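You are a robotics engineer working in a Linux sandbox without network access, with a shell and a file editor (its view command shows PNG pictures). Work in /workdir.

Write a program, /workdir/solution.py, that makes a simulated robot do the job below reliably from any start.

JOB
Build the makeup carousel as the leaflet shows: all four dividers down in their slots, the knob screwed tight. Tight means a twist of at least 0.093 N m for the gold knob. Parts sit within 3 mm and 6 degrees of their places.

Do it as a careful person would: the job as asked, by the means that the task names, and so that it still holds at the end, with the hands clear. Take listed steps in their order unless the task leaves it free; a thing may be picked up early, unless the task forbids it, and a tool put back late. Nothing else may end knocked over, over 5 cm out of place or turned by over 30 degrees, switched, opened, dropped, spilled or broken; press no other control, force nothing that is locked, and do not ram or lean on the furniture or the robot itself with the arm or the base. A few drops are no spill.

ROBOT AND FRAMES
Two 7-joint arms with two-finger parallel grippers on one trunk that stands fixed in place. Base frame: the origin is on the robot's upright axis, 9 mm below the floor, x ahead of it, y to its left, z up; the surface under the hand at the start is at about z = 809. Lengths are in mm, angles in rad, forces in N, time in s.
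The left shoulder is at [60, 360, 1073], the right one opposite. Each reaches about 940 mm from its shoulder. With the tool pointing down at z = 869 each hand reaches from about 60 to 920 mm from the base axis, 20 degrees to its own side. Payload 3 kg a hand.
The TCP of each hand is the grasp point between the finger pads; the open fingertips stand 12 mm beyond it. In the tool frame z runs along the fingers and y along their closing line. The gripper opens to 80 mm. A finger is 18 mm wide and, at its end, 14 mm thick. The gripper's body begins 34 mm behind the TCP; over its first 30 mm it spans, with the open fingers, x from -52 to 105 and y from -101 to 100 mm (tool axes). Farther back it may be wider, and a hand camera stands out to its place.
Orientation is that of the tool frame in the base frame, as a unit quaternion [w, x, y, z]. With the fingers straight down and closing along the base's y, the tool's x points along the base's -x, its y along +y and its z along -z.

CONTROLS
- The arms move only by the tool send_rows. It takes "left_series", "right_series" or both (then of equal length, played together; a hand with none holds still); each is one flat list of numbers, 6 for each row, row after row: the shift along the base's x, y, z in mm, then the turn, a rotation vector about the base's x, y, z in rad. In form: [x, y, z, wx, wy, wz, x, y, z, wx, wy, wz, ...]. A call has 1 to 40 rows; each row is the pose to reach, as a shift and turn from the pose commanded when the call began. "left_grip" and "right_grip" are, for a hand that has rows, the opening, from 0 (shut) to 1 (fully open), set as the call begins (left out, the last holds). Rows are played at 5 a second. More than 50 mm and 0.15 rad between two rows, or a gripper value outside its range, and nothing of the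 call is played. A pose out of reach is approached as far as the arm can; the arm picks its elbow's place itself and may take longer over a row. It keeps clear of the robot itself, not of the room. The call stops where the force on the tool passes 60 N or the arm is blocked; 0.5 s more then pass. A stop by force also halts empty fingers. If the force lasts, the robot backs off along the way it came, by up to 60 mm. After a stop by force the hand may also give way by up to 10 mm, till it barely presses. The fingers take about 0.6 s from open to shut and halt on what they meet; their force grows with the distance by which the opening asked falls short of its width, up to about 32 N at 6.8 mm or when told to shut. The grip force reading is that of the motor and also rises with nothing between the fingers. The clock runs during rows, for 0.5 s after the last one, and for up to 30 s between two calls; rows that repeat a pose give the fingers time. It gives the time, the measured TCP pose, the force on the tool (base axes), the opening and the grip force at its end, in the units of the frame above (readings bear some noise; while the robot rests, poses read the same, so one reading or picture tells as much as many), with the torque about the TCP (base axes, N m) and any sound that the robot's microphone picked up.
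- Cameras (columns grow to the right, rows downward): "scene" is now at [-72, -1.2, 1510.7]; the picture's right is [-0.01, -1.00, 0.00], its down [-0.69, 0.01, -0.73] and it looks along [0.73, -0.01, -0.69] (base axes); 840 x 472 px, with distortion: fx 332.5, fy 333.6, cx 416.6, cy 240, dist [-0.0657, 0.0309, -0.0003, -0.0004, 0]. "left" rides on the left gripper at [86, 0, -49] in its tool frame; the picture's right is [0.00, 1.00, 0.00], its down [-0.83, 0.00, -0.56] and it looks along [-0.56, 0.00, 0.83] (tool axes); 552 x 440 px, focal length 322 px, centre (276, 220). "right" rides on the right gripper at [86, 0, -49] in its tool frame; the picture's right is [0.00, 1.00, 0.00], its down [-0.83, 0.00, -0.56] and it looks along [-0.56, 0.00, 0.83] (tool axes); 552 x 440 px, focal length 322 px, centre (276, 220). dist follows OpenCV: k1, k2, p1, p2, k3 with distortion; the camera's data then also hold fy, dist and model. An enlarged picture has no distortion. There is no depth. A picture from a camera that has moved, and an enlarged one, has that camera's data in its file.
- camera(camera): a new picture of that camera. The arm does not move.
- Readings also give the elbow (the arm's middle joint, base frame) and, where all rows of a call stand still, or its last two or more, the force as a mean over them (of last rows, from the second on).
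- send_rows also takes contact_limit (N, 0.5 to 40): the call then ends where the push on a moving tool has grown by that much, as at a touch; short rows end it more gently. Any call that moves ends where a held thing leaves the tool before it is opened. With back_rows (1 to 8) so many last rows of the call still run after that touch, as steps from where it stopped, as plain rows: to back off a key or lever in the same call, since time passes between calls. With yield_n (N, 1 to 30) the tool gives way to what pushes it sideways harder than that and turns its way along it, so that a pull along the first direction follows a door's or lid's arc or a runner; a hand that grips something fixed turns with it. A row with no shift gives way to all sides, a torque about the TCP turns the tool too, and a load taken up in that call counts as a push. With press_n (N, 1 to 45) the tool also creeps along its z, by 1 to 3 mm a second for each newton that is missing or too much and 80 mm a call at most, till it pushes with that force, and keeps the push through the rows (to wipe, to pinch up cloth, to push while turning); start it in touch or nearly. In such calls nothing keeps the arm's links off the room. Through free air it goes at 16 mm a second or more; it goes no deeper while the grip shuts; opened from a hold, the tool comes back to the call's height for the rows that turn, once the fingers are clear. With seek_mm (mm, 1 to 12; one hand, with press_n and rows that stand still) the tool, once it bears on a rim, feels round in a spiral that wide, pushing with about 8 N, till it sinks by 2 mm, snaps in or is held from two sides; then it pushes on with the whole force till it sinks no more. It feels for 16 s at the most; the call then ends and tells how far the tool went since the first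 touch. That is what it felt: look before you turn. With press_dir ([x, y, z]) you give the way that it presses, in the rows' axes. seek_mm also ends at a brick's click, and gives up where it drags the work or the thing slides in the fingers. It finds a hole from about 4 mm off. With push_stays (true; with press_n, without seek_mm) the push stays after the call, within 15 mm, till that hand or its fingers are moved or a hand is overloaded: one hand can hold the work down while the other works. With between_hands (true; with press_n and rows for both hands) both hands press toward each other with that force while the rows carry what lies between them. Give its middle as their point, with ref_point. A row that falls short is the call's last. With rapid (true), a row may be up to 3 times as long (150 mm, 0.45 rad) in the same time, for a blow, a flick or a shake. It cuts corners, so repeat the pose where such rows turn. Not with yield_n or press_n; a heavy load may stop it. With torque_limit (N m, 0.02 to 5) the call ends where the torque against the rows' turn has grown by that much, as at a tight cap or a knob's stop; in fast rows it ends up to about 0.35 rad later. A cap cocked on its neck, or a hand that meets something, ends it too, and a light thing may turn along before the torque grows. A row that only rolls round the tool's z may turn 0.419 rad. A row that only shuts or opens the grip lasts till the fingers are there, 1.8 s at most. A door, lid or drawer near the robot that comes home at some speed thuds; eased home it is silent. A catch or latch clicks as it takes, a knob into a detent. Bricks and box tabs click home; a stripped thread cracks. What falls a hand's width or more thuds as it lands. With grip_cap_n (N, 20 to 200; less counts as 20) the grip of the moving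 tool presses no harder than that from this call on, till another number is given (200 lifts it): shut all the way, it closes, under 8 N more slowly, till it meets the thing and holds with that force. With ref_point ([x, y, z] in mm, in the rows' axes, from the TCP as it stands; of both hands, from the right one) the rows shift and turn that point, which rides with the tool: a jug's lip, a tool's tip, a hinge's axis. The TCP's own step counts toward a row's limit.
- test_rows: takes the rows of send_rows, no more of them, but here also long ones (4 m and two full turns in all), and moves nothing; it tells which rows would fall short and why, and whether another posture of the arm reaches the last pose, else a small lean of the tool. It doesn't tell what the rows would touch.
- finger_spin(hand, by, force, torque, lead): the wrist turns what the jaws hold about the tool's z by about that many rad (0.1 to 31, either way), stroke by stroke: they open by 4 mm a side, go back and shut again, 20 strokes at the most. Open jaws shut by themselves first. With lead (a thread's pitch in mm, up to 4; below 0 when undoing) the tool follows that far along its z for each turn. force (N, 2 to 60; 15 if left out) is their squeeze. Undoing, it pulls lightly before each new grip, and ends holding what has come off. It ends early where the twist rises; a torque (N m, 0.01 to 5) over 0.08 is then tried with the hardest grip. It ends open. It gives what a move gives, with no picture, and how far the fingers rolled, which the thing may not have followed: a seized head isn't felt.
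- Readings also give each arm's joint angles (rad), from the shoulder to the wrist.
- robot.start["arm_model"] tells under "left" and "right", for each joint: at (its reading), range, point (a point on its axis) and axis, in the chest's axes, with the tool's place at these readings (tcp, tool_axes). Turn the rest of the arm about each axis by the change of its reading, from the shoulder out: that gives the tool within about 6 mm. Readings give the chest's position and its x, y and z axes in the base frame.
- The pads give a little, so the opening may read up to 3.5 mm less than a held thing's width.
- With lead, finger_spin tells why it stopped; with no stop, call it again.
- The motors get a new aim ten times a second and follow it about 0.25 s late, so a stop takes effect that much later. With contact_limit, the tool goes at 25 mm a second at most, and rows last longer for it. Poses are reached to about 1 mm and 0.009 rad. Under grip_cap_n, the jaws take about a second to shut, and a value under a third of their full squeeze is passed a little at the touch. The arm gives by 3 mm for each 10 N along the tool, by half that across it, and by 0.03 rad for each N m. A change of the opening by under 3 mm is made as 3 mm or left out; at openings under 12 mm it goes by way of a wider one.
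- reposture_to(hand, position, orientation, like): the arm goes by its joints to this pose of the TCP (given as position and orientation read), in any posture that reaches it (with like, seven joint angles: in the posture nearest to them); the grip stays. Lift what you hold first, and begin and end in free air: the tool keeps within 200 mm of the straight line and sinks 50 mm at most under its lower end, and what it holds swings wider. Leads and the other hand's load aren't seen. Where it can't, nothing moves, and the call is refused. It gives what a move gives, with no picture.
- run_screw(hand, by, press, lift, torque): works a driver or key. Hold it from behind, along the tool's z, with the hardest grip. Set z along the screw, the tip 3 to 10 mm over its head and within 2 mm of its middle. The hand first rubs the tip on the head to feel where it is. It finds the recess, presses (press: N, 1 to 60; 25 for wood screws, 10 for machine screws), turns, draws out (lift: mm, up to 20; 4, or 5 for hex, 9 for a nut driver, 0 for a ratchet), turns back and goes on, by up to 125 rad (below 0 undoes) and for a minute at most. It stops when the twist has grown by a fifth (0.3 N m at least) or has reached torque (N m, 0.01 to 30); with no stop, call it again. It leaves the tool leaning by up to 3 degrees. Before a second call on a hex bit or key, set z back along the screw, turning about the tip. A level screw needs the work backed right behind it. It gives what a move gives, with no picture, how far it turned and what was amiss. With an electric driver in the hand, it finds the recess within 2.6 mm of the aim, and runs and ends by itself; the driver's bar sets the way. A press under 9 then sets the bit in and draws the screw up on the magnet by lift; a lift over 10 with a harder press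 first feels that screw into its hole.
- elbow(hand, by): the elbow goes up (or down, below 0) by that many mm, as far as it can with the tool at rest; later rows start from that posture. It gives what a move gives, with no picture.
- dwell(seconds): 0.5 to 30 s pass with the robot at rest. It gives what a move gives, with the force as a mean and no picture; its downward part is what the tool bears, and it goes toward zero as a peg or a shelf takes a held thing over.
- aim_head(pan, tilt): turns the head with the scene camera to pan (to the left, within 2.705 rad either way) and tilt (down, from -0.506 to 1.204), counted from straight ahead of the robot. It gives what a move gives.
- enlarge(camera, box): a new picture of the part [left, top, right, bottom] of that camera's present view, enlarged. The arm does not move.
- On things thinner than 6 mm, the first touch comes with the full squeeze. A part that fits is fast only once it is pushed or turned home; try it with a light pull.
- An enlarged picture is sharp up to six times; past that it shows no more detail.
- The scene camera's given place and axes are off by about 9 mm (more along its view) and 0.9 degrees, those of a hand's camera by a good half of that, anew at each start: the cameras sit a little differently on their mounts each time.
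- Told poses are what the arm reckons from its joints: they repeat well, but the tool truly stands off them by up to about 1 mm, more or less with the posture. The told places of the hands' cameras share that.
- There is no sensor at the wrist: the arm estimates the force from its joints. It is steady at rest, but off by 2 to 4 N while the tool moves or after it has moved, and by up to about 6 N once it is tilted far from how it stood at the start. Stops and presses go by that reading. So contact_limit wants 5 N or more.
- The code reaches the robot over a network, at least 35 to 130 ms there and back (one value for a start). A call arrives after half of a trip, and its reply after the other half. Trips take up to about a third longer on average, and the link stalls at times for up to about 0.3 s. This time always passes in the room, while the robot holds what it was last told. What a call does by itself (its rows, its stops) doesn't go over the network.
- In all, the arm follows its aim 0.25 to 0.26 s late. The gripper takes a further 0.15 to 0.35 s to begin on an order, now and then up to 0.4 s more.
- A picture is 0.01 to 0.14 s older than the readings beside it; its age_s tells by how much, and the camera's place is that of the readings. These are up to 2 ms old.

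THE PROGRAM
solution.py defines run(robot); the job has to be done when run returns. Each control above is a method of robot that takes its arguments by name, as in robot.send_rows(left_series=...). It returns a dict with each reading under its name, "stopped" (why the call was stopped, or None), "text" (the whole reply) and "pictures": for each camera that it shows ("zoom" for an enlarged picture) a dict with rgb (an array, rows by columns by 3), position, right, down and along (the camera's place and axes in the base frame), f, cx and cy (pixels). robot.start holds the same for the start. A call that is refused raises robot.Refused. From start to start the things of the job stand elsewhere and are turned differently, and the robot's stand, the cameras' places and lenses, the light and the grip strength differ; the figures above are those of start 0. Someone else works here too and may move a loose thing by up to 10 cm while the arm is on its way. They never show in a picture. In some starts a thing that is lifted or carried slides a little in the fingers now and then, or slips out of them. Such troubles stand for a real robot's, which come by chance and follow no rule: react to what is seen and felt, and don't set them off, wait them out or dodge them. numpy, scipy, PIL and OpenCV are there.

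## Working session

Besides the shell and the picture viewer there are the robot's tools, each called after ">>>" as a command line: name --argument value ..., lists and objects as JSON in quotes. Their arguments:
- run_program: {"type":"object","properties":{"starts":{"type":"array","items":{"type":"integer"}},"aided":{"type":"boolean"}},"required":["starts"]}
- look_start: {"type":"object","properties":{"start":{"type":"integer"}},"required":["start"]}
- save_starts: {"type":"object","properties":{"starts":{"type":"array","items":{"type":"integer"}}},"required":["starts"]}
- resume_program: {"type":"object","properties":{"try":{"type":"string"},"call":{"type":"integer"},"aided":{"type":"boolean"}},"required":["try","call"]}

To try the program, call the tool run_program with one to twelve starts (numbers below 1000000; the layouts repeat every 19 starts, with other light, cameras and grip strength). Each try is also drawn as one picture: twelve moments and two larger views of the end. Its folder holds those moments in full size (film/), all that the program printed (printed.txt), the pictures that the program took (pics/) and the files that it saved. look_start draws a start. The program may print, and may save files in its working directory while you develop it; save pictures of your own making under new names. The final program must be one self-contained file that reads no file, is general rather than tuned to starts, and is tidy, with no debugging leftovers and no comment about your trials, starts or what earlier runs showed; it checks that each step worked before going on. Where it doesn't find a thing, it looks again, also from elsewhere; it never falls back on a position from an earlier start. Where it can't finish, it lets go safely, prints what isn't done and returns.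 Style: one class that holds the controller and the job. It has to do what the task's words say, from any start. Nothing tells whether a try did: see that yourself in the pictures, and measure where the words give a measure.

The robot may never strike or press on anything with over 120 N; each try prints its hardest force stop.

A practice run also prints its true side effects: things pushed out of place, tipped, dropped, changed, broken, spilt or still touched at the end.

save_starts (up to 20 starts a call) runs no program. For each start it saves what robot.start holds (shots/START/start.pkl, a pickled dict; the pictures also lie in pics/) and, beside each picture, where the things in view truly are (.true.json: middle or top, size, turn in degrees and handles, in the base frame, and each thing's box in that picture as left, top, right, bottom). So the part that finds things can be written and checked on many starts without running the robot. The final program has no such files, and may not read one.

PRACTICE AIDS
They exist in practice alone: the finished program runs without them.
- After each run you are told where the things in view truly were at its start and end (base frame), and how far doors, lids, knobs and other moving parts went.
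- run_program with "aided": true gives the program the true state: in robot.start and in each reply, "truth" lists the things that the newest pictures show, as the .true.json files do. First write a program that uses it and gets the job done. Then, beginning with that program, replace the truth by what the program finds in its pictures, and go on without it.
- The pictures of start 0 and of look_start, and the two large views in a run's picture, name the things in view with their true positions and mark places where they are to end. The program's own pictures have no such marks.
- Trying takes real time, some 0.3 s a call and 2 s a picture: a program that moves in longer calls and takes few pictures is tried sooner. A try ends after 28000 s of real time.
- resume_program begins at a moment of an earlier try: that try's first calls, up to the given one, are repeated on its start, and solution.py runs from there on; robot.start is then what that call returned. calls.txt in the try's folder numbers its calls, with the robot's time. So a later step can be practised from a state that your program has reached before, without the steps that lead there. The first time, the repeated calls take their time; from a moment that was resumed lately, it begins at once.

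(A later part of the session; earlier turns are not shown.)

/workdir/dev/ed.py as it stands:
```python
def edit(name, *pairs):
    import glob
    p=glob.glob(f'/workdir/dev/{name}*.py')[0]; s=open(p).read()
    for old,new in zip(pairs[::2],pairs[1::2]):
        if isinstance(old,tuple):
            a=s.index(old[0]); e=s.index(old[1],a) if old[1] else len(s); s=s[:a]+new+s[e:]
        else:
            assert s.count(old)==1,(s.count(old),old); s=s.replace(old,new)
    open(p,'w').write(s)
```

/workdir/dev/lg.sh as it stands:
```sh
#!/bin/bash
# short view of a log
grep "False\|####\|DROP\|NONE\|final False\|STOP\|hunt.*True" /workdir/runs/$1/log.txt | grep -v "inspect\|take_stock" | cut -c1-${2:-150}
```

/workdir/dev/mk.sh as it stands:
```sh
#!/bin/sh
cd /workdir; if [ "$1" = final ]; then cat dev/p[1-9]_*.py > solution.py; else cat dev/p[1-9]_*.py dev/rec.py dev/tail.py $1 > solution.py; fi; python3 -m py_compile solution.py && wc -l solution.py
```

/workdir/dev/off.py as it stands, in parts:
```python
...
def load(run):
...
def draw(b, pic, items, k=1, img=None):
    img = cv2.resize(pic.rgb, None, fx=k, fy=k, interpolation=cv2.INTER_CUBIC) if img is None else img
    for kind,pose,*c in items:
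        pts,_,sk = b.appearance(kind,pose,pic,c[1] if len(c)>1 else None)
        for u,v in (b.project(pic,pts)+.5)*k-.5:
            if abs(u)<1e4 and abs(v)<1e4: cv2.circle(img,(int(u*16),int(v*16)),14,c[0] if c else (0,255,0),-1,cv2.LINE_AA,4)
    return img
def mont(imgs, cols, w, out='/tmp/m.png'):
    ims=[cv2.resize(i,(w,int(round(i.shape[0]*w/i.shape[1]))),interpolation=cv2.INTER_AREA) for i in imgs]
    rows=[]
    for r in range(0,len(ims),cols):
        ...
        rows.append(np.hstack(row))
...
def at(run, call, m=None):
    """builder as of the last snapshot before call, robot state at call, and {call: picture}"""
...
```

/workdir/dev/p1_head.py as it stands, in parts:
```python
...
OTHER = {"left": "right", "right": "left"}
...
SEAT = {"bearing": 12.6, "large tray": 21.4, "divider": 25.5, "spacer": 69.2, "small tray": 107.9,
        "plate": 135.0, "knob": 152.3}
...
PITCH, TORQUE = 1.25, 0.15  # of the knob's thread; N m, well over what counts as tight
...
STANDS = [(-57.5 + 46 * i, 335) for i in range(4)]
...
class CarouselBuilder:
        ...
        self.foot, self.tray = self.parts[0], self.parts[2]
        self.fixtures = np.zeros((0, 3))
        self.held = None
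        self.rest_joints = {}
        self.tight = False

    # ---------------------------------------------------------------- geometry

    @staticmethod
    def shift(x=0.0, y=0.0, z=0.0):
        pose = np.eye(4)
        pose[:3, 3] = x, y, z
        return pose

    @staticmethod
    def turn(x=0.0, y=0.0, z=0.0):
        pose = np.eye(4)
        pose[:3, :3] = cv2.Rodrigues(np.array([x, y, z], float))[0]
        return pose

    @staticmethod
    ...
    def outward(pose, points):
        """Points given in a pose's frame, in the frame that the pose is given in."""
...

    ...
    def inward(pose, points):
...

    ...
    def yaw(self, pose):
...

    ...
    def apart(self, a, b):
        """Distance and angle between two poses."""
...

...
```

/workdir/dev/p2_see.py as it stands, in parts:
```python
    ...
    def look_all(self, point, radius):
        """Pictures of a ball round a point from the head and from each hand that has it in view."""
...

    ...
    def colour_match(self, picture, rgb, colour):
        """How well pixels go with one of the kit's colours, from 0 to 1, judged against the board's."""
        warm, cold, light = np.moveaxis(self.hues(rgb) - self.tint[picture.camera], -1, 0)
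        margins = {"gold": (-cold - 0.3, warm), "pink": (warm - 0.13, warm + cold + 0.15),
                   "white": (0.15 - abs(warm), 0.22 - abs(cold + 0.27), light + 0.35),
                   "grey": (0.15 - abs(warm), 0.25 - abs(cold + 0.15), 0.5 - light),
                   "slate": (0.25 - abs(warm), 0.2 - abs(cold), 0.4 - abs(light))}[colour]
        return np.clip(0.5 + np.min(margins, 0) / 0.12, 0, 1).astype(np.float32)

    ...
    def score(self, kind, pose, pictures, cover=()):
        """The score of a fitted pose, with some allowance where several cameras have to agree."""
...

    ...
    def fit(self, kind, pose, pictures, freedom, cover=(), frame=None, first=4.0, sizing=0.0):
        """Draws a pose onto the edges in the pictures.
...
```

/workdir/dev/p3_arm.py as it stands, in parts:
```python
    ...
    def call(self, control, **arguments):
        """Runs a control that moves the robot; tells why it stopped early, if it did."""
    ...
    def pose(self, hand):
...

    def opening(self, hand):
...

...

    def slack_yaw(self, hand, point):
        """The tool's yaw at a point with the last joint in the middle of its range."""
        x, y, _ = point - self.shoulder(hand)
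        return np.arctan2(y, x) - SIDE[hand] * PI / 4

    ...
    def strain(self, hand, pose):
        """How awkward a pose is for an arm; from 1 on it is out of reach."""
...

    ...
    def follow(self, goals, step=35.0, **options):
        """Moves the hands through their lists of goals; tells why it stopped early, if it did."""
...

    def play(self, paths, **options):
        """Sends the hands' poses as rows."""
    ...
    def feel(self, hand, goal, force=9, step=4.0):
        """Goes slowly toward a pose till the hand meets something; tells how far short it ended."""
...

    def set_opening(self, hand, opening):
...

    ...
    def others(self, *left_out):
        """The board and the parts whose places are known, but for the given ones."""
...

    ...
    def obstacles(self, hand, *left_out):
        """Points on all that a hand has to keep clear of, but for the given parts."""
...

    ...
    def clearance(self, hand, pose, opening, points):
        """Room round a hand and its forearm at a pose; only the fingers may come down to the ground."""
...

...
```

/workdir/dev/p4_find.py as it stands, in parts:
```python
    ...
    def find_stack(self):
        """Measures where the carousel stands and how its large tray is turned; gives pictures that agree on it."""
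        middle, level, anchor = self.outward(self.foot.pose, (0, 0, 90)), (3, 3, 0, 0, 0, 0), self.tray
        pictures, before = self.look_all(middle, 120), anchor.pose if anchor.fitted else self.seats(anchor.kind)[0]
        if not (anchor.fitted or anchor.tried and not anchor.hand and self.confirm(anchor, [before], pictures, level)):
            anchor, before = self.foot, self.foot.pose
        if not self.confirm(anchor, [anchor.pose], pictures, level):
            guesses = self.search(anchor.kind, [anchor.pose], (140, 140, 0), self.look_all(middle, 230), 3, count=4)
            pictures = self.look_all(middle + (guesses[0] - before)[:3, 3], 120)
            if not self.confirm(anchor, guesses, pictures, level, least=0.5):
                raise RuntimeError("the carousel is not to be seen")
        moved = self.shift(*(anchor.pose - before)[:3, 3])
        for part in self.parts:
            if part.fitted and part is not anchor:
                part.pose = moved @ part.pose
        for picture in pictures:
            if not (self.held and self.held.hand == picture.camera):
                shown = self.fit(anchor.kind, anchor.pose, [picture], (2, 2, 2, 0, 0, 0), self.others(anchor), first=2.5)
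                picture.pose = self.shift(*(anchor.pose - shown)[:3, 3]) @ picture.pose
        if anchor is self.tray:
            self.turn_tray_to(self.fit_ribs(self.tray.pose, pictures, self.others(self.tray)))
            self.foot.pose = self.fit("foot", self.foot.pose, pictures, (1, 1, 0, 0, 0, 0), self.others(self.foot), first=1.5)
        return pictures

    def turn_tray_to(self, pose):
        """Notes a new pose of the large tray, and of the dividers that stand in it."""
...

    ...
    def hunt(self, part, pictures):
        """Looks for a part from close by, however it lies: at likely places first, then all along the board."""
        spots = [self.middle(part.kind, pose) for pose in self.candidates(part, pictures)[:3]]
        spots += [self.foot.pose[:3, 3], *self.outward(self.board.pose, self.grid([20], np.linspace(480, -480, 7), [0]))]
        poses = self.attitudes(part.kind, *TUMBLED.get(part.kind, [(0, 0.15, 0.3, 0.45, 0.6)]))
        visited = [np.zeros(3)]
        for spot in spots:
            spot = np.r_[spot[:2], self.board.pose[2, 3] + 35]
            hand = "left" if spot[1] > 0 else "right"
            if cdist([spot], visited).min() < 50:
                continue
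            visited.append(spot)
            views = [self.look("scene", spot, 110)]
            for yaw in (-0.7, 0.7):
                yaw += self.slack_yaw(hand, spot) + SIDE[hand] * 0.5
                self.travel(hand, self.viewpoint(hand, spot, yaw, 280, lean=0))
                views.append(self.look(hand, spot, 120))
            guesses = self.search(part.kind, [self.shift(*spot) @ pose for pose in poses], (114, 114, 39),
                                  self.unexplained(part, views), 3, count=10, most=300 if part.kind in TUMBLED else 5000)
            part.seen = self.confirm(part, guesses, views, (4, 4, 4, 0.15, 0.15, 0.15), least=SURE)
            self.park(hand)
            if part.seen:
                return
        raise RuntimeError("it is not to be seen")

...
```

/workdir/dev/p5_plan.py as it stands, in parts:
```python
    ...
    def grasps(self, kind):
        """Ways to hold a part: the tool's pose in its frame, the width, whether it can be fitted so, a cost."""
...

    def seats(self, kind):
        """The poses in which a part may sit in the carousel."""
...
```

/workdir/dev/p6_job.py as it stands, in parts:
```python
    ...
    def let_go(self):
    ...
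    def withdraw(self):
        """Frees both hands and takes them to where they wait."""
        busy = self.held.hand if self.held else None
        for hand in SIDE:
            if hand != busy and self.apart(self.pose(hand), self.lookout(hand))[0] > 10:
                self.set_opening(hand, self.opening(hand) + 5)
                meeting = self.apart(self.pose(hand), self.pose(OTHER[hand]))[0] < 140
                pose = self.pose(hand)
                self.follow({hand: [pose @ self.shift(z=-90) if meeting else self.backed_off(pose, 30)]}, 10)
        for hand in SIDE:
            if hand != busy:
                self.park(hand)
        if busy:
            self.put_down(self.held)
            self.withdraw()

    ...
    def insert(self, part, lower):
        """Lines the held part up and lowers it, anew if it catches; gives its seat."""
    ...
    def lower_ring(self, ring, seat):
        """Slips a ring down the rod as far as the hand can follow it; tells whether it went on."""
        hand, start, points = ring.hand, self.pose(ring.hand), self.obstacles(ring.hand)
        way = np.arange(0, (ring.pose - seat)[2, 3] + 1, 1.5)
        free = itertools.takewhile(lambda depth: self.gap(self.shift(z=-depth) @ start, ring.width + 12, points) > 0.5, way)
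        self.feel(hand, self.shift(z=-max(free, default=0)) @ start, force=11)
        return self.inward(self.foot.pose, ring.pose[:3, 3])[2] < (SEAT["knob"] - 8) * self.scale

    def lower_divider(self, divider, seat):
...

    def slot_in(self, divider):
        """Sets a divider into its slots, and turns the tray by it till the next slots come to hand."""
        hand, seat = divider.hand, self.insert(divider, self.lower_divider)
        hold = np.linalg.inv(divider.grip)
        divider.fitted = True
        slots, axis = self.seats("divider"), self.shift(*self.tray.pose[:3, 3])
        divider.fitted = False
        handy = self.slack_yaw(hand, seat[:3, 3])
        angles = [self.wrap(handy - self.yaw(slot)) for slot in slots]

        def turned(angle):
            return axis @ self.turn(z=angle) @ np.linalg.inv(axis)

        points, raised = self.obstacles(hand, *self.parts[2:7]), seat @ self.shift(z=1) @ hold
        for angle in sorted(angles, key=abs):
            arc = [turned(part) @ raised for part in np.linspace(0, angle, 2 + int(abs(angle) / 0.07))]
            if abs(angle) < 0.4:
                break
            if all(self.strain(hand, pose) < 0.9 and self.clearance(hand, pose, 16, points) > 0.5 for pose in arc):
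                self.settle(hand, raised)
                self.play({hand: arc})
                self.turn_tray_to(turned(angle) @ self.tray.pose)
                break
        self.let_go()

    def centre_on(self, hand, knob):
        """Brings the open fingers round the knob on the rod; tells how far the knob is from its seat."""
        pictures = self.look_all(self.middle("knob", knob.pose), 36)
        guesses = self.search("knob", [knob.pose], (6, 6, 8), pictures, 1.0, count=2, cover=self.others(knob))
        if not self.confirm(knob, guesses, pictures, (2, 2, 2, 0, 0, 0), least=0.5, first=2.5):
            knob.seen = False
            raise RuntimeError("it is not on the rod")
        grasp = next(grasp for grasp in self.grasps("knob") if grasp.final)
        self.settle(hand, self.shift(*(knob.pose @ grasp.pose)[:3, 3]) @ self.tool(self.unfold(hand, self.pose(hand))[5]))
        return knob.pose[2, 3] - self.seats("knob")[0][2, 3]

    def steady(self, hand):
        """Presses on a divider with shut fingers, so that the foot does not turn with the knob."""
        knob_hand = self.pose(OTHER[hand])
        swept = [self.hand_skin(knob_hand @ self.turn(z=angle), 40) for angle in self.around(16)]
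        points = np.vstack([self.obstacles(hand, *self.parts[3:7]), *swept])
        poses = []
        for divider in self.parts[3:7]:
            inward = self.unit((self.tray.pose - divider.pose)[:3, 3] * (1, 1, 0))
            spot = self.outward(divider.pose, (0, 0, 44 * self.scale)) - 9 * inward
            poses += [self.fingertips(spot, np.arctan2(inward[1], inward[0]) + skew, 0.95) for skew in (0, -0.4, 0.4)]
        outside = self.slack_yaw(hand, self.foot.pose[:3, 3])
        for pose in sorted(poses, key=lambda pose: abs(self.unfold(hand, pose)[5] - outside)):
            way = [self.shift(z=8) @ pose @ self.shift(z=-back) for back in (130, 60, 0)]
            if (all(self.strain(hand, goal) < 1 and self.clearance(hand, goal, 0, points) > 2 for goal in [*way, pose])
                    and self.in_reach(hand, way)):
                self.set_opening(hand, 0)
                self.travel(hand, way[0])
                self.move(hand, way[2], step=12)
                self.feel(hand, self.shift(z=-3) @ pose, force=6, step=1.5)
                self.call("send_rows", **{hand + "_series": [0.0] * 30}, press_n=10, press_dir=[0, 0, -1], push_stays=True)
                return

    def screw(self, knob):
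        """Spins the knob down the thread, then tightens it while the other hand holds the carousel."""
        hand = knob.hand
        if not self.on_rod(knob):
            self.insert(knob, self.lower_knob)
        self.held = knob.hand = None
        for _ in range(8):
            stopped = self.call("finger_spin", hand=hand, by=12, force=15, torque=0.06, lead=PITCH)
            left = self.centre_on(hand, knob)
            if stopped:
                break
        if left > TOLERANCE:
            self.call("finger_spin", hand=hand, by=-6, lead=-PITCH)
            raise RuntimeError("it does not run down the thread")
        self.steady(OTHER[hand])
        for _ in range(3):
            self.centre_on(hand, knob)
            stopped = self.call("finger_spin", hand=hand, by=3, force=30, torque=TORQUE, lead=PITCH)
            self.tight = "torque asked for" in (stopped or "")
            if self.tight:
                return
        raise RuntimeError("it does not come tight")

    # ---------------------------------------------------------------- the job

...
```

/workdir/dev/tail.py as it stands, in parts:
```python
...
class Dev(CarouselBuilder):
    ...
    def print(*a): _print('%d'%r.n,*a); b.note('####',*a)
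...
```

```bash
cd /workdir; mkdir -p bak; cp -r dev bak/dev016; for s in 0 2; do echo == $s; dev/lg.sh 016_start$s; done; echo == 3; sed -n '/^18[0-9]\//,/^42[0-9]\//p' runs/016_start3/log.txt | grep -v "reposture\|find_stack\|inspect" | cut -c1-140 | head -32; echo == 4; sed -n '/^13[0-9]\//,/^64[0-9]\//p;/choose knob/,$p' runs/016_start4/log.txt | grep -v "reposture\|find_stack.*True\|inspect\|centre_on" | cut -c1-140; grep -h "measure_grip.*True 0.[56]\|inspect.*True 0.6\|sight.*True 0.[567]\|find_stack.*True 0.[56]" runs/016*/log.txt | cut -c1-110
```

```text
== 0
175/63 336s   feel short 24.96 [-1.1, 1.4, 2.0] STOP
334/116 615s   feel short 4.28 [1.1, 2.1, -0.6] STOP
357/128 857s   feel short 4.09 [-1.3, 1.4, 2.8] STOP
374/133 894s #### The carousel is built and its knob is tight.
== 2
47/23 104s   feel short 77.6 [-0.4, -2.9, 0.5] STOP
48/23 104s ####    !! 48 ['heard: thud']
326/116 598s   feel short 3.79 [1.0, 0.8, -0.3] STOP
351/128 831s   feel short 3.28 [-0.9, -1.2, 4.1] STOP
367/133 865s #### The carousel is built and its knob is tight.
== 3
187/69 326s choose divider left final True cost 3.0 open 18.6 [648.93, 380.8, 839.64, -0.3, -0.02, -1.5] cpu 0.93
190/70 338s   confirm sight divider True 0.94 1 err [0.5, 0.1, 0.1] tilt 0/0
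192/70 342s   feel short 0.43 [0.7, -0.1, 1.0] 
194/70 345s #### divider: the left hand cannot fit it as it is held
196/70 351s   feel short 3.39 [1.3, -0.2, -0.1] STOP
207/76 360s   confirm take_stock divider False 0.24 3 
208/76 360s choose divider left final False cost 0.68 open 60.37 [548.67, 162.2, 811.14, 0.02, -0.01, -1.03] cpu 6.71
211/77 379s   confirm sight divider True 0.92 1 err [-0.7, 0.5, 0.4] tilt 90/90
213/77 383s   feel short 0.24 [-0.1, -0.4, 1.9] 
214/77 384s #### divider: the fingers did not close on it
224/83 393s   confirm take_stock divider False 0.03 3 
225/83 393s choose divider left final False cost 1.53 open 65.49 [635.58, 140.55, 810.88, 0.01, -0.01, -2.57] cpu 6.76
228/84 413s   confirm sight divider True 0.9 1 err [0.7, 0.1, 0.7] tilt 89/90
228/84 413s #### divider: there is less room round it than it seemed
238/90 420s choose divider left final False cost 1.85 open 74.49 [653.26, 150.3, 812.48, 0.13, -0.21, -2.58] cpu 3.3
241/91 435s   confirm sight divider True 0.91 1 err [0.6, 0.1, 0.7] tilt 89/90
243/91 439s   feel short 0.44 [1.5, 0.8, 2.4] 
332/94 458s   confirm measure_grip divider True 0.78 3 err [-0.6, -0.4, 0.4] tilt 78/79
332/94 458s   grip [-9.69, -0.06, 9.79] d [0.71, 0.31, -0.23] [-0.31, 1.81, -0.16] 57.1
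336/96 468s   confirm sight divider True 0.73 2 err [-1.2, -0.2, -0.2] tilt 79/79
340/96 474s   feel short 0.58 [-0.2, 0.8, -1.0] 
350/99 492s   confirm measure_grip divider True 0.75 3 err [-0.3, 0.9, 1.2] tilt 1/1
350/99 492s   grip [-1.22, -0.04, 24.55] d [-0.36, -0.1, 0.27] [0.09, -0.03, -0.44] 2.4
354/99 502s   feel short 0.44 [0.1, 2.1, -1.2] 
355/99 504s   feel short 0.75 [0.3, 1.0, -1.5] 
356/99 507s   feel short 3.21 [-0.4, 0.5, -0.7] STOP
368/105 516s choose spacer right final True cost 0.01 open 39.19 [567.03, -214.09, 831.89, -0.67, -0.24, 1.9] cpu 1.43
371/106 529s   confirm sight spacer True 0.74 1 err [-0.6, 0.7, -0.3] tilt 1/0
373/106 534s   feel short 0.46 [0.6, 0.1, 2.0] 
381/109 543s   confirm measure_grip spacer True 0.78 3 err [-0.5, -0.2, -0.3] tilt 1/0
381/109 543s   grip [-6.91, 0.24, 11.25] d [0.22, 0.2, 0.11] [-0.3, 0.6, -0.24] 23.1
384/109 556s   feel short 0.91 [0.0, -0.4, 2.6] 
== 4
134/53 262s ####    !! 134 ['heard: thud']
134/53 265s #### divider: it slipped out of the fingers
144/59 273s choose NONE divider [-14.32, 296.31, 1.33] [-0.0, 1.0, 0.0] err [19.8, 6.1, -20.2] tilt 90/180
148/59 296s   feel short 4.28 [-0.2, 0.0, 1.6] STOP
159/65 310s   confirm take_stock divider False 0.15 3 
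160/65 310s choose divider left final False cost 0.59 open 74.35 [616.21, 166.57, 812.36, -0.01, 0.01, -2.58] cpu 7.1
163/66 330s   confirm sight divider True 0.87 1 err [-0.1, -1.1, -0.4] tilt 91/90
165/66 335s   feel short 0.95 [-0.3, 2.4, 2.0] 
304/69 357s   confirm measure_grip divider True 0.76 3 err [0.6, -0.6, 1.4] tilt 50/50
304/69 357s   grip [-11.42, -0.25, 10.86] d [-0.41, 0.41, -0.32] [-0.25, 0.7, -0.41] 56.8
308/71 366s   confirm sight divider True 0.73 2 err [0.8, -0.3, 1.2] tilt 50/50
310/71 370s   feel short 0.77 [3.1, -2.3, 1.0] 
321/74 389s   confirm measure_grip divider True 0.8 3 err [0.4, 0.8, 1.1] tilt 3/3
321/74 389s   grip [-7.19, -0.02, 25.89] d [1.8, -0.24, 2.49] [0.25, 3.55, 0.16] 2.2
325/74 400s   feel short 0.74 [1.4, -0.2, 3.4] 
326/74 401s   feel short 0.42 [0.5, -0.3, 2.8] 
327/74 404s   feel short 2.55 [0.8, -1.2, 6.0] 
344/80 429s choose divider left final True cost 1.29 open 18.6 [679.39, 280.47, 842.07, 0.0, 0.0, -1.66] cpu 1.1
347/81 442s   confirm sight divider True 0.96 1 err [0.2, -0.8, 0.3] tilt 1/0
349/81 446s   feel short 0.73 [0.3, 0.8, 1.4] 
351/81 449s #### divider: the left hand cannot fit it as it is held
353/81 456s   feel short 3.06 [0.3, 0.0, 2.6] STOP
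365/87 467s   confirm take_stock divider False 0.18 3 
366/87 467s choose divider left final False cost 0.67 open 74.35 [586.34, 79.4, 812.33, 0.01, 0.0, -2.09] cpu 6.82
369/88 487s   confirm sight divider True 0.94 1 err [0.8, 0.3, -0.0] tilt 89/90
371/88 491s   feel short 0.81 [0.1, 0.0, 4.0] 
554/91 520s   confirm measure_grip divider True 0.78 3 err [0.8, -0.3, -0.2] tilt 90/91
554/91 520s   grip [0.13, 0.05, 11.42] d [-0.09, 0.06, 0.45] [0.04, 0.76, 0.08] 56.8
558/93 530s   confirm sight divider True 0.78 2 err [-0.2, -0.6, 0.2] tilt 90/91
561/93 535s   feel short 0.67 [2.4, -1.1, 1.1] 
572/96 555s   confirm measure_grip divider True 0.78 3 err [-0.1, 0.9, 0.3] tilt 0/0
572/96 555s   grip [-2.85, 0.34, 24.2] d [-0.43, 0.39, 0.04] [-0.45, -0.11, -0.14] 2.9
575/96 565s   feel short 0.57 [3.2, -1.0, 1.4] 
576/96 566s   feel short 0.53 [2.0, -1.5, 0.5] 
577/96 569s   feel short 1.97 [0.4, -0.8, 4.6] 
594/102 592s choose divider left final True cost 3.04 open 18.6 [725.79, 279.29, 842.07, -0.3, 0.03, -1.66] cpu 0.99
597/103 604s   confirm sight divider True 0.93 1 err [0.2, -1.0, 0.7] tilt 1/0
599/103 608s   feel short 0.91 [1.5, 1.4, 1.6] 
601/103 611s #### divider: the left hand cannot fit it as it is held
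603/103 618s   feel short 3.06 [1.8, 1.5, 2.9] STOP
614/109 627s   confirm take_stock divider False 0.24 3 
615/109 627s choose divider left final False cost 0.69 open 60.26 [590.69, 82.01, 812.55, 0.01, -0.0, -1.03] cpu 7.14
618/110 646s   confirm sight divider True 0.92 1 err [1.2, -0.8, 0.1] tilt 90/90
620/110 650s   feel short 0.87 [0.0, 1.4, 3.1] 
701/113 668s   confirm measure_grip divider True 0.86 3 err [0.3, -0.2, 1.0] tilt 78/78
701/113 668s   grip [-11.02, 0.21, 10.79] d [0.58, 0.35, -0.23] [-0.19, 0.29, -0.11] 42.9
705/115 676s   confirm sight divider True 0.83 2 err [0.5, -0.1, 0.7] tilt 78/78
707/115 680s   feel short 0.7 [2.8, -2.0, 0.7] 
718/118 700s   confirm measure_grip divider True 0.78 3 err [-0.1, 0.3, 0.7] tilt 0/0
718/118 700s   grip [-2.71, 0.6, 24.75] d [-0.64, 0.28, 0.63] [-0.4, -0.02, -0.35] 2.9
720/118 708s   feel short 0.53 [2.3, -0.8, 0.6] 
721/118 710s   feel short 0.81 [2.4, -1.4, 0.6] 
722/118 712s   feel short 2.05 [2.2, -0.9, 6.4] 
734/124 722s choose spacer right final True cost 0.01 open 39.14 [523.48, -459.55, 833.32, -0.67, 0.25, 1.22] cpu 1.28
737/125 734s   confirm sight spacer True 0.73 1 err [0.5, 0.6, -1.5] tilt 1/0
739/125 738s   feel short 0.64 [-2.1, 0.7, 1.6] 
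747/128 749s   confirm find_stack large tray False 0.53 3 
753/134 749s   confirm measure_grip spacer True 0.73 3 err [-0.7, 0.5, 0.6] tilt 0/0
753/134 749s   grip [-6.27, 0.31, 11.65] d [0.18, -0.25, 0.1] [0.01, -0.45, -0.05] 22.7
755/134 763s   feel short 1.48 [-2.9, 1.4, 4.6] 
767/140 773s choose small tray right final True cost 0.03 open 42.96 [640.64, -249.09, 825.12, -0.0, 0.0, 0.7] cpu 1.21
770/141 785s   confirm sight small tray True 0.79 1 err [0.1, -0.0, -0.1] tilt 0/0
772/141 790s   feel short 0.6 [-0.8, 0.0, 1.8] 
780/144 799s   confirm measure_grip small tray True 0.55 3 err [0.2, -0.0, -0.0] tilt 0/0
780/144 799s   grip [-0.62, -0.24, 11.04] d [-0.26, 0.22, 0.19] [-0.03, 0.18, -0.01] 24.6
782/144 809s   feel short 1.16 [-0.2, 1.0, 0.4] 
794/150 818s choose plate right final True cost 0.03 open 42.96 [642.04, -435.7, 817.73, -0.0, 0.0, 0.7] cpu 0.99
797/151 829s   confirm sight plate True 0.94 1 err [-0.1, -0.2, 0.3] tilt 0/0
799/151 833s   feel short 0.39 [0.2, -0.3, 1.0] 
807/154 843s   confirm measure_grip plate True 0.79 3 err [0.4, 0.8, -0.4] tilt 0/0
807/154 843s   grip [-0.33, -0.03, 10.17] d [-0.41, 0.22, 0.33] [0.02, 0.07, 0.0] 25.7
810/154 853s   feel short 0.47 [1.0, 0.8, 0.5] 
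822/160 862s choose knob left final False cost 0.0 open 46.98 [520.47, -39.18, 825.73, -0.37, -0.31, -0.88] cpu 4.38
822/160 862s choose knob left final False cost 0.0 open 46.98 [520.47, -39.18, 825.73, -0.37, -0.31, -0.88] cpu 4.38
825/161 876s   confirm sight knob True 0.85 1 err [1.0, 0.0, -0.2] tilt 0/0
825/161 876s   confirm sight knob True 0.85 1 err [1.0, 0.0, -0.2] tilt 0/0
827/161 880s   feel short 0.55 [1.5, 0.4, 1.4] 
827/161 880s   feel short 0.55 [1.5, 0.4, 1.4] 
829/161 884s #### knob: the other hand cannot take it as it is held
829/161 884s #### knob: the other hand cannot take it as it is held
831/161 889s   feel short 2.52 [0.3, -0.5, 4.6] 
831/161 889s   feel short 2.52 [0.3, -0.5, 4.6] 
843/167 899s choose knob right final True cost 0.15 open 46.98 [551.01, 20.79, 825.88, -0.0, 0.0, -0.27] cpu 0.56
843/167 899s choose knob right final True cost 0.15 open 46.98 [551.01, 20.79, 825.88, -0.0, 0.0, -0.27] cpu 0.56
846/168 910s   confirm sight knob True 0.89 1 err [-0.1, 0.4, -0.2] tilt 0/0
846/168 910s   confirm sight knob True 0.89 1 err [-0.1, 0.4, -0.2] tilt 0/0
848/168 915s   feel short 0.43 [0.5, -0.6, 1.0] 
848/168 915s   feel short 0.43 [0.5, -0.6, 1.0] 
855/171 922s   confirm measure_grip knob True 0.71 3 err [0.5, 0.6, -0.1] tilt 0/0
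855/171 922s   confirm measure_grip knob True 0.71 3 err [0.5, 0.6, -0.1] tilt 0/0
855/171 922s   grip [-0.11, 0.11, 10.5] d [-0.52, 0.04, 0.23] [-0.04, 0.07, 0.0] 29.5
855/171 922s   grip [-0.11, 0.11, 10.5] d [-0.52, 0.04, 0.23] [-0.04, 0.07, 0.0] 29.5
859/171 932s   feel short 1.41 [0.0, 0.4, 1.1] STOP
859/171 932s   feel short 1.41 [0.0, 0.4, 1.1] STOP
860/171 990s    finger_spin None
860/171 990s    finger_spin None
865/174 993s   left 3.08
865/174 993s   left 3.08
866/174 1051s    finger_spin None
866/174 1051s    finger_spin None
872/177 1055s   left 0.82
872/177 1055s   left 0.82
873/177 1097s    finger_spin the twist at the wrist rose to the torque asked for
873/177 1097s    finger_spin the twist at the wrist rose to the torque asked for
877/180 1098s   left -0.84
877/180 1098s   left -0.84
882/180 1109s   feel short 4.29 [4.9, 1.6, 2.0] STOP
882/180 1109s   feel short 4.29 [4.9, 1.6, 2.0] STOP
885/182 1111s   left -0.72
885/182 1111s   left -0.72
886/182 1133s    finger_spin the twist at the wrist rose to the torque asked for
886/182 1133s    finger_spin the twist at the wrist rose to the torque asked for
898/185 1155s   confirm find_stack large tray False 0.22 3 
898/185 1155s   confirm find_stack large tray False 0.22 3 
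904/191 1155s #### The carousel is built and its knob is tight.
904/191 1155s #### The carousel is built and its knob is tight.
198/69 378s   confirm inspect divider True 0.69 3 err [0.8, 0.0, -0.9] tilt 1/0
234/83 443s   confirm sight spacer True 0.74 1 err [0.6, 0.3, -0.2] tilt 0/0
273/96 508s   confirm measure_grip small tray True 0.56 3 err [1.0, -0.1, 0.1] tilt 0/0
229/83 430s   confirm sight spacer True 0.78 1 err [0.0, 0.8, -1.2] tilt 0/0
169/63 297s   confirm find_stack large tray True 0.61 3 err [-0.5, 0.3, -0.5] tilt 0/0
169/63 297s   confirm measure_grip divider True 0.55 3 err [-0.4, 1.0, 0.2] tilt 0/0
336/96 468s   confirm sight divider True 0.73 2 err [-1.2, -0.2, -0.2] tilt 79/79
371/106 529s   confirm sight spacer True 0.74 1 err [-0.6, 0.7, -0.3] tilt 1/0
381/109 543s   confirm find_stack large tray True 0.69 3 err [-1.4, 0.9, -0.5] tilt 0/0
409/119 592s   confirm measure_grip small tray True 0.55 3 err [0.0, 0.5, -0.7] tilt 0/0
55/26 118s   confirm find_stack foot True 0.69 3 err [0.0, -0.7, 0.8] tilt 0/0
72/33 144s   confirm find_stack foot True 0.69 3 err [0.2, -0.3, 0.8] tilt 0/0
72/33 144s   confirm measure_grip large tray True 0.68 3 err [0.5, -0.4, 0.6] tilt 1/1
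308/71 366s   confirm sight divider True 0.73 2 err [0.8, -0.3, 1.2] tilt 50/50
558/93 530s   confirm sight divider True 0.78 2 err [-0.2, -0.6, 0.2] tilt 90/91
737/125 734s   confirm sight spacer True 0.73 1 err [0.5, 0.6, -1.5] tilt 1/0
753/134 749s   confirm find_stack large tray True 0.53 3 err [0.4, -0.3, -0.1] tilt 0/0
770/141 785s   confirm sight small tray True 0.79 1 err [0.1, -0.0, -0.1] tilt 0/0
780/144 799s   confirm measure_grip small tray True 0.55 3 err [0.2, -0.0, -0.0] tilt 0/0
904/191 1155s   confirm find_stack large tray True 0.6 3 err [1.0, -0.5, -0.1] tilt 0/0
```

```bash
cd /workdir/dev; cat > tr.py <<'E'
"""tr.py RUN name [from to]: truth changes of a thing"""
import pickle,sys,numpy as np
log=pickle.load(open(f'/workdir/runs/{sys.argv[1]}/log.pkl','rb')); last=None; a,b=(int(sys.argv[3]),int(sys.argv[4])) if len(sys.argv)>3 else (0,9999)
for i,(n,kw,r) in enumerate(log):
    T=[t for t in r.get('truth') or [] if sys.argv[2] in t['name']]
    if not T or n in('enlarge','camera','test_rows'): continue
    v=np.array([[*t['centre'],t['yaw']/3,t['tilt']/3] for t in T])
    if a<=i<=b and (last is None or last.shape!=v.shape or abs(v-last).max()>1.5):
        print(i,n,{k:x for k,x in kw.items() if 'series' not in k},[(h[0],np.round(r[h+'_position']).tolist(),r[h+'_opening']) for h in('left','right') if h+'_series' in kw or kw.get('hand')==h],[(t['centre'],t['yaw'],t['tilt']) for j,t in enumerate(T) if last is None or last.shape!=v.shape or abs(v-last)[j].max()>1.5]); last=v
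    elif i<a: last=v
E
python tr.py 016_start4 foot; python tr.py 016_start3 divider 190 220; python tr.py 016_start3 "large car" 90 200; python tr.py 016_start4 "large car" 90 800|cut -c1-200; python - <<'E'
from off import *
m,b,P=at('016_start4',780); ims=[]; p=b.parts[8]
t=[t for t in b.truth if 'small' in t['name']][0]; pose=b.shift(*t['centre'])@b.shift(z=-13.55*b.scale)
for i in (778,779,780):
    q=b.fit(p.kind,pose,[P[i]],(2,2,2,0,0,0)); print(b.score(p.kind,q,[P[i]])); ims.append(draw(b,P[i],[(p.kind,q,(0,255,0),())]))
m,b,P=at('016_start4',747,m); p=b.tray
for i in (745,746,747):
    q=b.fit(p.kind,p.pose,[P[i]],(2,2,2,0,0,0),b.others(p)); print(b.score(p.kind,q,[P[i]],b.others(p))); ims.append(draw(b,P[i],[(p.kind,q,(0,255,0),b.others(p))]))
mont(ims,3,560)
E
```

```text
0 start {} [] [([628.0, -64.0, 882.0], -95.0, 0)]
47 send_rows {'contact_limit': 11} [('r', [627.0, -64.0, 882.0], 44.2)] [([629.0, -66.0, 882.0], -95.0, 0)]
886 finger_spin {'hand': 'right', 'by': 3, 'force': 30, 'torque': 0.15, 'lead': 1.25} [('r', [627.0, -67.0, 980.0], 45.5)] [([626.0, -66.0, 882.0], -100.0, 0)]
887 send_rows {'left_grip': 0.0625} [('l', [649.0, -13.0, 879.0], 5.1)] [([649.0, -75.0, 882.0], -86.0, 0)]
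194 send_rows {} [('l', [650.0, 380.0, 868.0], 2.2)] [([651.0, 365.0, 849.0], -86.0, 1)]
195 send_rows {} [('l', [526.0, 153.0, 860.0], 2.2)] [([533.0, 140.0, 841.0], -61.0, 0)]
196 send_rows {'contact_limit': 7} [('l', [527.0, 152.0, 841.0], 2.2)] [([534.0, 139.0, 821.0], -60.0, 1)]
197 send_rows {'left_grip': 0.1775} [('l', [527.0, 152.0, 841.0], 14.3)] [([537.0, 141.0, 821.0], -60.0, 7)]
199 send_rows {} [('l', [526.0, 152.0, 870.0], 19.2)] [([556.0, 152.0, 800.0], -59.0, 90)]
212 send_rows {} [('l', [550.0, 163.0, 839.0], 60.0)] [([646.0, 146.0, 800.0], -58.0, 90)]
113 send_rows {} [('l', [644.0, 18.0, 866.0], 2.2)] [([588.0, 3.0, 845.0], 106.0, 0)]
111 send_rows {} [('l', [573.0, -78.0, 868.0], 2.2)] [([629.0, -65.0, 846.0], 12.0, 0)]
331 send_rows {} [('r', [574.0, -43.0, 871.0], 2.2)] [([629.0, -65.0, 846.0], -111.0, 0)]
581 send_rows {} [('r', [573.0, -44.0, 868.0], 2.9)] [([628.0, -65.0, 846.0], 160.0, 0)]
0.4926884413940526
0.6750414570822478
0.4600671145406737
0.7032455132474301
0.7760351124559544
0.34537015775415014
```

View /tmp/m.png

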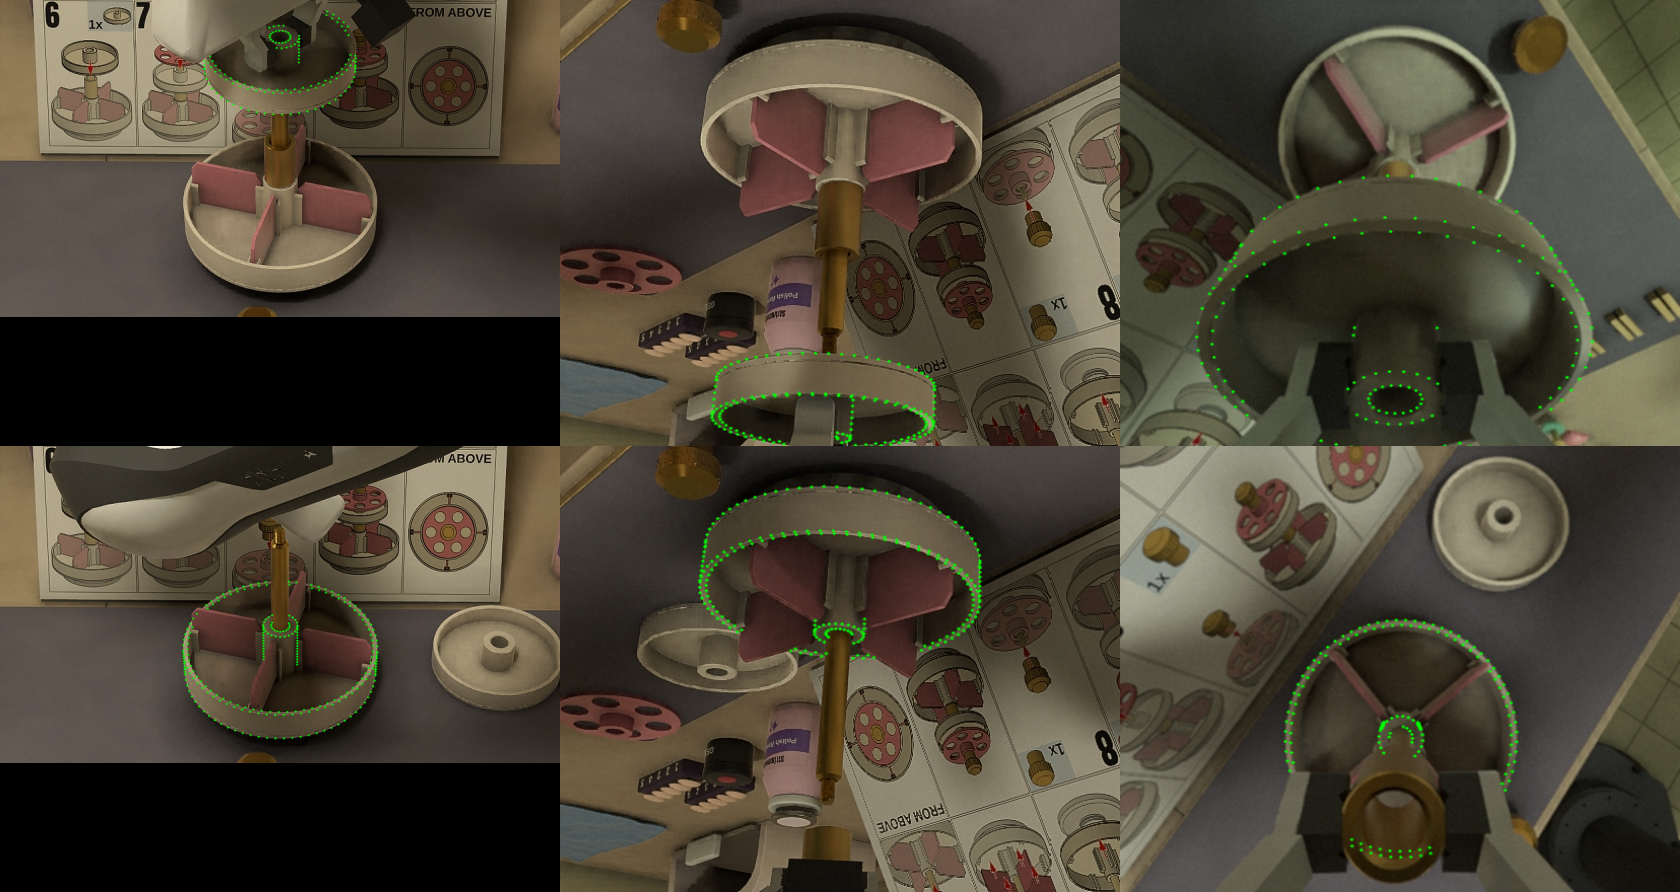

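```bash
cd /workdir/dev; cat > cl.py <<'E'
"""cl.py RUN from to: calls"""
import pickle,sys,numpy as np
log=pickle.load(open(f'/workdir/runs/{sys.argv[1]}/log.pkl','rb'))
for i in range(int(sys.argv[2]),min(len(log),int(sys.argv[3])+1)):
    n,kw,r=log[i]
    if n in('enlarge','camera','test_rows'): continue
    odd=[l[:260] for l in r['text'].split('\n') if not l.startswith(('left_','right_','clock','chest','head','left joints','right joints'))]
    H=[h for h in('left','right') if h+'_series' in kw or kw.get('hand')==h or len(sys.argv)>4]
    print(i,r['clock'],n,{k:(x if 'series' not in k else (len(x)//6,np.round(x[-6:],2).tolist())) for k,x in kw.items() if k not in('like','position','orientation')},[(h[0],r[h+'_position'],r[h+'_opening'],r[h+'_force']) for h in H],odd or '')
E
python cl.py 016_start4 881 890 both; python cl.py 016_start2 351 358 both | cut -c1-330; python - <<'E'
from off import *
for run,call in(('016_start3',160),('016_start3',187),('016_start4',134),('016_start4',344)):
    m,b,P=at(run,call); hold=b.grasps('divider')[0].pose; pts=b.obstacles('left',*b.parts[2:7])
    print(run,'free',[round(np.degrees(b.yaw(s))) for s in b.seats('divider')],'slack',np.degrees(b.slack_yaw('left',b.foot.pose[:3,3])).round())
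    if call in(160,134):
      out=[]
      for y in range(-200,61,20):
        s=b.shift(*b.tray.pose[:3,3])@b.turn(z=np.radians(y))@b.shift(-43.3*b.scale,0,5)@hold
        out.append('%d:%.2f/%.1f'%(y,b.strain('left',s),b.clearance('left',s,16,pts)))
      print(' '.join(out))
E
```

```text
881 1106.8 send_rows {'left_series': (12, [4.11, -106.07, -75.16, 0.0, -0.0, -0.0])} [('l', [647.5, -13.3, 892.6], 0.0, [3.7, 2.8, 0.4]), ('r', [628.1, -67.4, 978.6], 46.0, [0.9, 1.1, -1.0])] 
882 1109.3 send_rows {'left_series': (9, [-0.09, 0.23, -11.36, 0.0, 0.0, 0.0]), 'contact_limit': 6} [('l', [648.9, -14.2, 885.1], 0.0, [4.9, 1.6, 2.0]), ('r', [628.0, -67.4, 978.7], 46.0, [0.8, 1.1, -1.0])] ["stopped in row 9 (left hand): the force on the tool changed by as much as was asked; the commanded pose now lies on the row's line, as far along as the tool got"]
883 1110.9 send_rows {'left_series': (5, [0.0, 0.0, 0.0, 0.0, 0.0, 0.0]), 'press_n': 10, 'press_dir': [0, 0, -1], 'push_stays': True} [('l', [649.1, -14.2, 884.0], 0.0, [3.4, 2.3, 9.1]), ('r', [628.0, -67.4, 978.7], 46.0, [0.8, 1.1, -1.1])] 
886 1133.1 finger_spin {'hand': 'right', 'by': 3, 'force': 30, 'torque': 0.15, 'lead': 1.25} [('l', [649.6, -14.0, 883.7], 0.0, [3.8, 1.6, 10.2]), ('r', [627.3, -67.1, 979.6], 45.5, [-0.2, 0.1, -0.4])] ['fingers rolled: 0.035', 'strokes: 2', 'stopped: the twist at the wrist rose to the torque asked for']
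887 1134.6 send_rows {'left_series': (1, [0.0, 0.0, 0.0, 0.0, 0.0, 0.0]), 'left_grip': 0.0625} [('l', [649.0, -13.3, 879.0], 5.1, [1.8, 0.1, 0.0]), ('r', [627.5, -67.1, 979.5], 45.5, [-0.1, -0.1, -0.4])] 
888 1137.4 send_rows {'left_series': (11, [-2.52, 72.77, 52.9, 0.0, 0.0, 0.0])} [('l', [646.6, 58.8, 932.2], 5.1, [3.1, 1.6, -1.9]), ('r', [627.5, -67.0, 979.5], 45.5, [-0.5, -0.2, -0.6])] 
889 1138.4 send_rows {'right_series': (1, [0.0, 0.0, 0.0, 0.0, 0.0, 0.0]), 'right_grip': 0.63125} [('l', [646.5, 58.5, 932.0], 5.1, [3.0, 1.6, -1.7]), ('r', [627.5, -67.1, 979.4], 50.6, [-0.5, -0.2, -0.5])] 
890 1141.0 send_rows {'right_series': (10, [0.04, 0.18, 90.0, 0.0, 0.0, 0.0])} [('l', [646.5, 58.5, 932.0], 5.1, [3.0, 1.6, -1.9]), ('r', [627.0, -67.1, 1069.9], 50.6, [1.8, 0.5, -2.2])] 
351 830.8 send_rows {'left_series': (9, [-0.02, 0.2, -10.86, 0.0, -0.0, -0.0]), 'contact_limit': 6} [('l', [647.5, 57.2, 895.9], 0.0, [-0.9, -1.2, 4.1]), ('r', [664.0, 1.9, 994.1], 48.0, [0.7, -0.5, -0.1])] ["stopped in row 9 (left hand): the force on the tool changed by as much as was asked; the commanded pose now lies on the r
352 832.3 send_rows {'left_series': (5, [0.0, 0.0, 0.0, 0.0, 0.0, 0.0]), 'press_n': 10, 'press_dir': [0, 0, -1], 'push_stays': True} [('l', [648.0, 57.1, 894.8], 0.0, [0.0, -1.5, 9.7]), ('r', [663.9, 1.9, 994.2], 48.0, [0.8, -0.6, -0.1])] 
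355 833.6 send_rows {'right_series': (2, [0.18, -0.01, -0.59, 0.01, 0.0, -0.0])} [('l', [648.0, 57.1, 894.8], 0.0, [-0.1, -1.5, 9.9]), ('r', [663.9, 2.0, 993.2], 48.0, [-0.4, 0.6, -0.2])] 
356 847.4 finger_spin {'hand': 'right', 'by': 3, 'force': 30, 'torque': 0.15, 'lead': 1.25} [('l', [648.4, 57.4, 894.8], 0.0, [1.0, -1.1, 9.8]), ('r', [663.0, 1.5, 993.5], 47.9, [-0.1, -0.8, -1.2])] ['fingers rolled: 0.209', 'strokes: 2', 'stopped: the twist at the wrist rose to the torque asked for']
357 848.6 send_rows {'left_series': (1, [0.0, 0.0, 0.0, 0.0, 0.0, 0.0]), 'left_grip': 0.0625} [('l', [647.6, 57.4, 894.7], 4.0, [0.2, -1.1, 9.5]), ('r', [663.0, 1.5, 993.6], 47.9, [-0.1, -0.8, -1.3])] 
358 851.2 send_rows {'left_series': (10, [-21.97, 70.01, 52.11, 0.0, 0.0, 0.0])} [('l', [625.2, 127.3, 943.9], 4.0, [-0.3, -1.5, -1.2]), ('r', [663.2, 1.5, 993.4], 47.9, [-0.2, 0.0, -1.3])] 
016_start3 free [15, 105] slack -79.0
-200:0.43/4.6 -180:0.27/-0.7 -160:0.14/-0.4 -140:0.05/10.5 -120:0.02/10.3 -100:0.01/10.2 -80:0.00/10.3 -60:0.00/10.0 -40:0.00/10.0 -20:0.01/10.1 0:0.04/10.2 20:0.16/10.2 40:0.48/10.3 60:1.18/10.6
016_start3 free [105] slack -79.0
016_start4 free [102, -168, -78] slack -82.0
-200:2.02/-10.6 -180:1.39/-12.4 -160:0.74/-6.1 -140:0.31/10.8 -120:0.11/10.7 -100:0.04/10.6 -80:0.01/10.5 -60:0.01/10.5 -40:0.00/10.2 -20:0.01/10.1 0:0.05/10.1 20:0.18/10.1 40:0.53/10.0 60:1.29/10.0
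016_start4 free [69, 159] slack -82.0
```

```bash
cd /workdir/dev; grep "^1[678][0-9]/" ../runs/016_start0/log.txt | cut -c1-130 | sed -n 3,16p; python - <<'E'
from ed import edit
edit('p2','light + 0.35)','light + 1.0)')
edit('p4','''(0, 0, 90)), (3, 3, 0, 0, 0, 0), self.tray''','''(0, 0, 100)), (3, 3, 0, 0, 0, 0), self.tray''',
'self.look_all(middle, 120), anchor','self.look_all(middle, 130), anchor','[:3, 3], 120)','[:3, 3], 130)')
edit('p6',('    def slot_in(self, divider):','    def centre_on'),'''    def slot_in(self, divider):
        seat = self.insert(divider, self.lower_divider)
        slots = [slot for slot in self.seats("divider") if self.apart(slot, seat)[0] > 20]
        if slots:
            self.bring_round(divider.hand, slots)
        self.let_go()

    def bring_round(self, hand, slots):
        """Turns the tray by the divider in a hand, till a free slot lies handy for the hand at the stands."""
        start, axis = self.shift(z=1.5) @ self.pose(hand), self.shift(*self.tray.pose[:3, 3])
        fetcher = self.nearer_hand(self.outward(self.board.pose, (*STANDS[0], 0)))
        points, hold, options = self.obstacles(hand, *self.parts[2:7]), self.grasps("divider")[0].pose, [(2, [])]

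        def effort(side, pose):
            return self.strain(side, pose) if self.clearance(side, pose, 16, points) > 1 else 1

        for step in (-0.07, 0.07):
            turns = [axis @ self.turn(z=step * n) @ np.linalg.inv(axis) for n in range(45)]
            for n, turn in enumerate(itertools.takewhile(lambda turn: effort(hand, turn @ start) < 0.8, turns)):
                options.append((min(effort(fetcher, turn @ slot @ hold) for slot in slots) + 0.003 * n, turns[:n + 1]))
        _, turns = min(options, key=lambda option: option[0])
        if len(turns) > 1:
            self.play({hand: [turn @ start for turn in turns]})
            self.turn_tray_to(turns[-1] @ self.tray.pose)

''','''        self.feel(hand, self.shift(z=-max(free, default=0)) @ start, force=11)
        return self.inward(self.foot.pose, ring.pose[:3, 3])[2] < (SEAT["knob"] - 8) * self.scale
''','''        goal = self.shift(z=-max(free, default=0)) @ start
        for _ in range(3):
            short = self.feel(hand, goal, force=11)
            threaded = self.inward(self.foot.pose, ring.pose[:3, 3])[2] < (SEAT["knob"] - 8) * self.scale
            if short < 8 or not threaded:
                break
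        return threaded
''','''                self.set_opening(hand, self.opening(hand) + 5)
''','''                if self.opening(hand) > 1:
                    self.set_opening(hand, self.opening(hand) + 5)
''','''    def steady(self, hand):
        """Presses on a divider with shut fingers, so that the foot does not turn with the knob."""
''','''    def steady(self, hand):
        """Presses on a divider with shut fingers, so that the foot does not turn with the knob; gives the way back."""
''','''push_stays=True)
                return
''','''push_stays=True)
                return way[::-1]
        return [self.pose(hand)]
''',('''        self.steady(OTHER[hand])''','''    # ---------------------------------------------------------------- the job'''),'''        way_back = self.steady(OTHER[hand])
        for _ in range(3):
            if not self.tight:
                self.centre_on(hand, knob)
                stopped = self.call("finger_spin", hand=hand, by=3, force=30, torque=TORQUE, lead=PITCH)
                self.tight = "torque asked for" in (stopped or "")
        self.follow({OTHER[hand]: way_back}, 10)
        if not self.tight:
            raise RuntimeError("it does not come tight")

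''')
edit('p3','''    def slack_yaw(self''','''    @staticmethod
    def nearer_hand(point):
        return "left" if point[1] > 0 else "right"

    def slack_yaw(self''')
edit('p4','''"left" if spot[1] > 0 else "right"''','''self.nearer_hand(spot)''')
E
./mk.sh
```

```text
170/63 323s   confirm find_stack large tray True 0.82 3 err [1.3, -0.1, -0.9] tilt 0/0
170/63 323s   confirm measure_grip divider True 0.78 3 err [-0.4, -0.6, 0.2] tilt 1/0
170/63 323s   grip [-8.24, -0.49, 22.54] d [0.51, 0.09, -0.37] [0.01, -0.42, 0.72] 2.2
173/63 332s   feel short 0.51 [-0.9, 0.7, 0.8] 
174/63 334s   feel short 0.55 [0.9, 1.6, 0.0] 
175/63 336s   feel short 24.96 [-1.1, 1.4, 2.0] STOP
181/66 340s   confirm find_stack large tray True 0.8 3 err [0.7, -0.7, -0.9] tilt 0/0
181/66 340s   confirm measure_grip divider True 0.8 3 err [0.3, -1.5, -0.0] tilt 0/1
181/66 340s   grip [-9.29, -0.0, 22.74] d [-1.05, 0.49, 0.2] [-0.71, -0.31, -0.6] 2.2
185/66 351s   feel short 0.47 [-0.5, -0.1, 0.3] 
186/66 353s   feel short 0.36 [-0.7, 2.7, 0.1] 
187/66 356s   feel short 2.31 [-2.8, 2.7, 6.3] 
1582 solution.py
```

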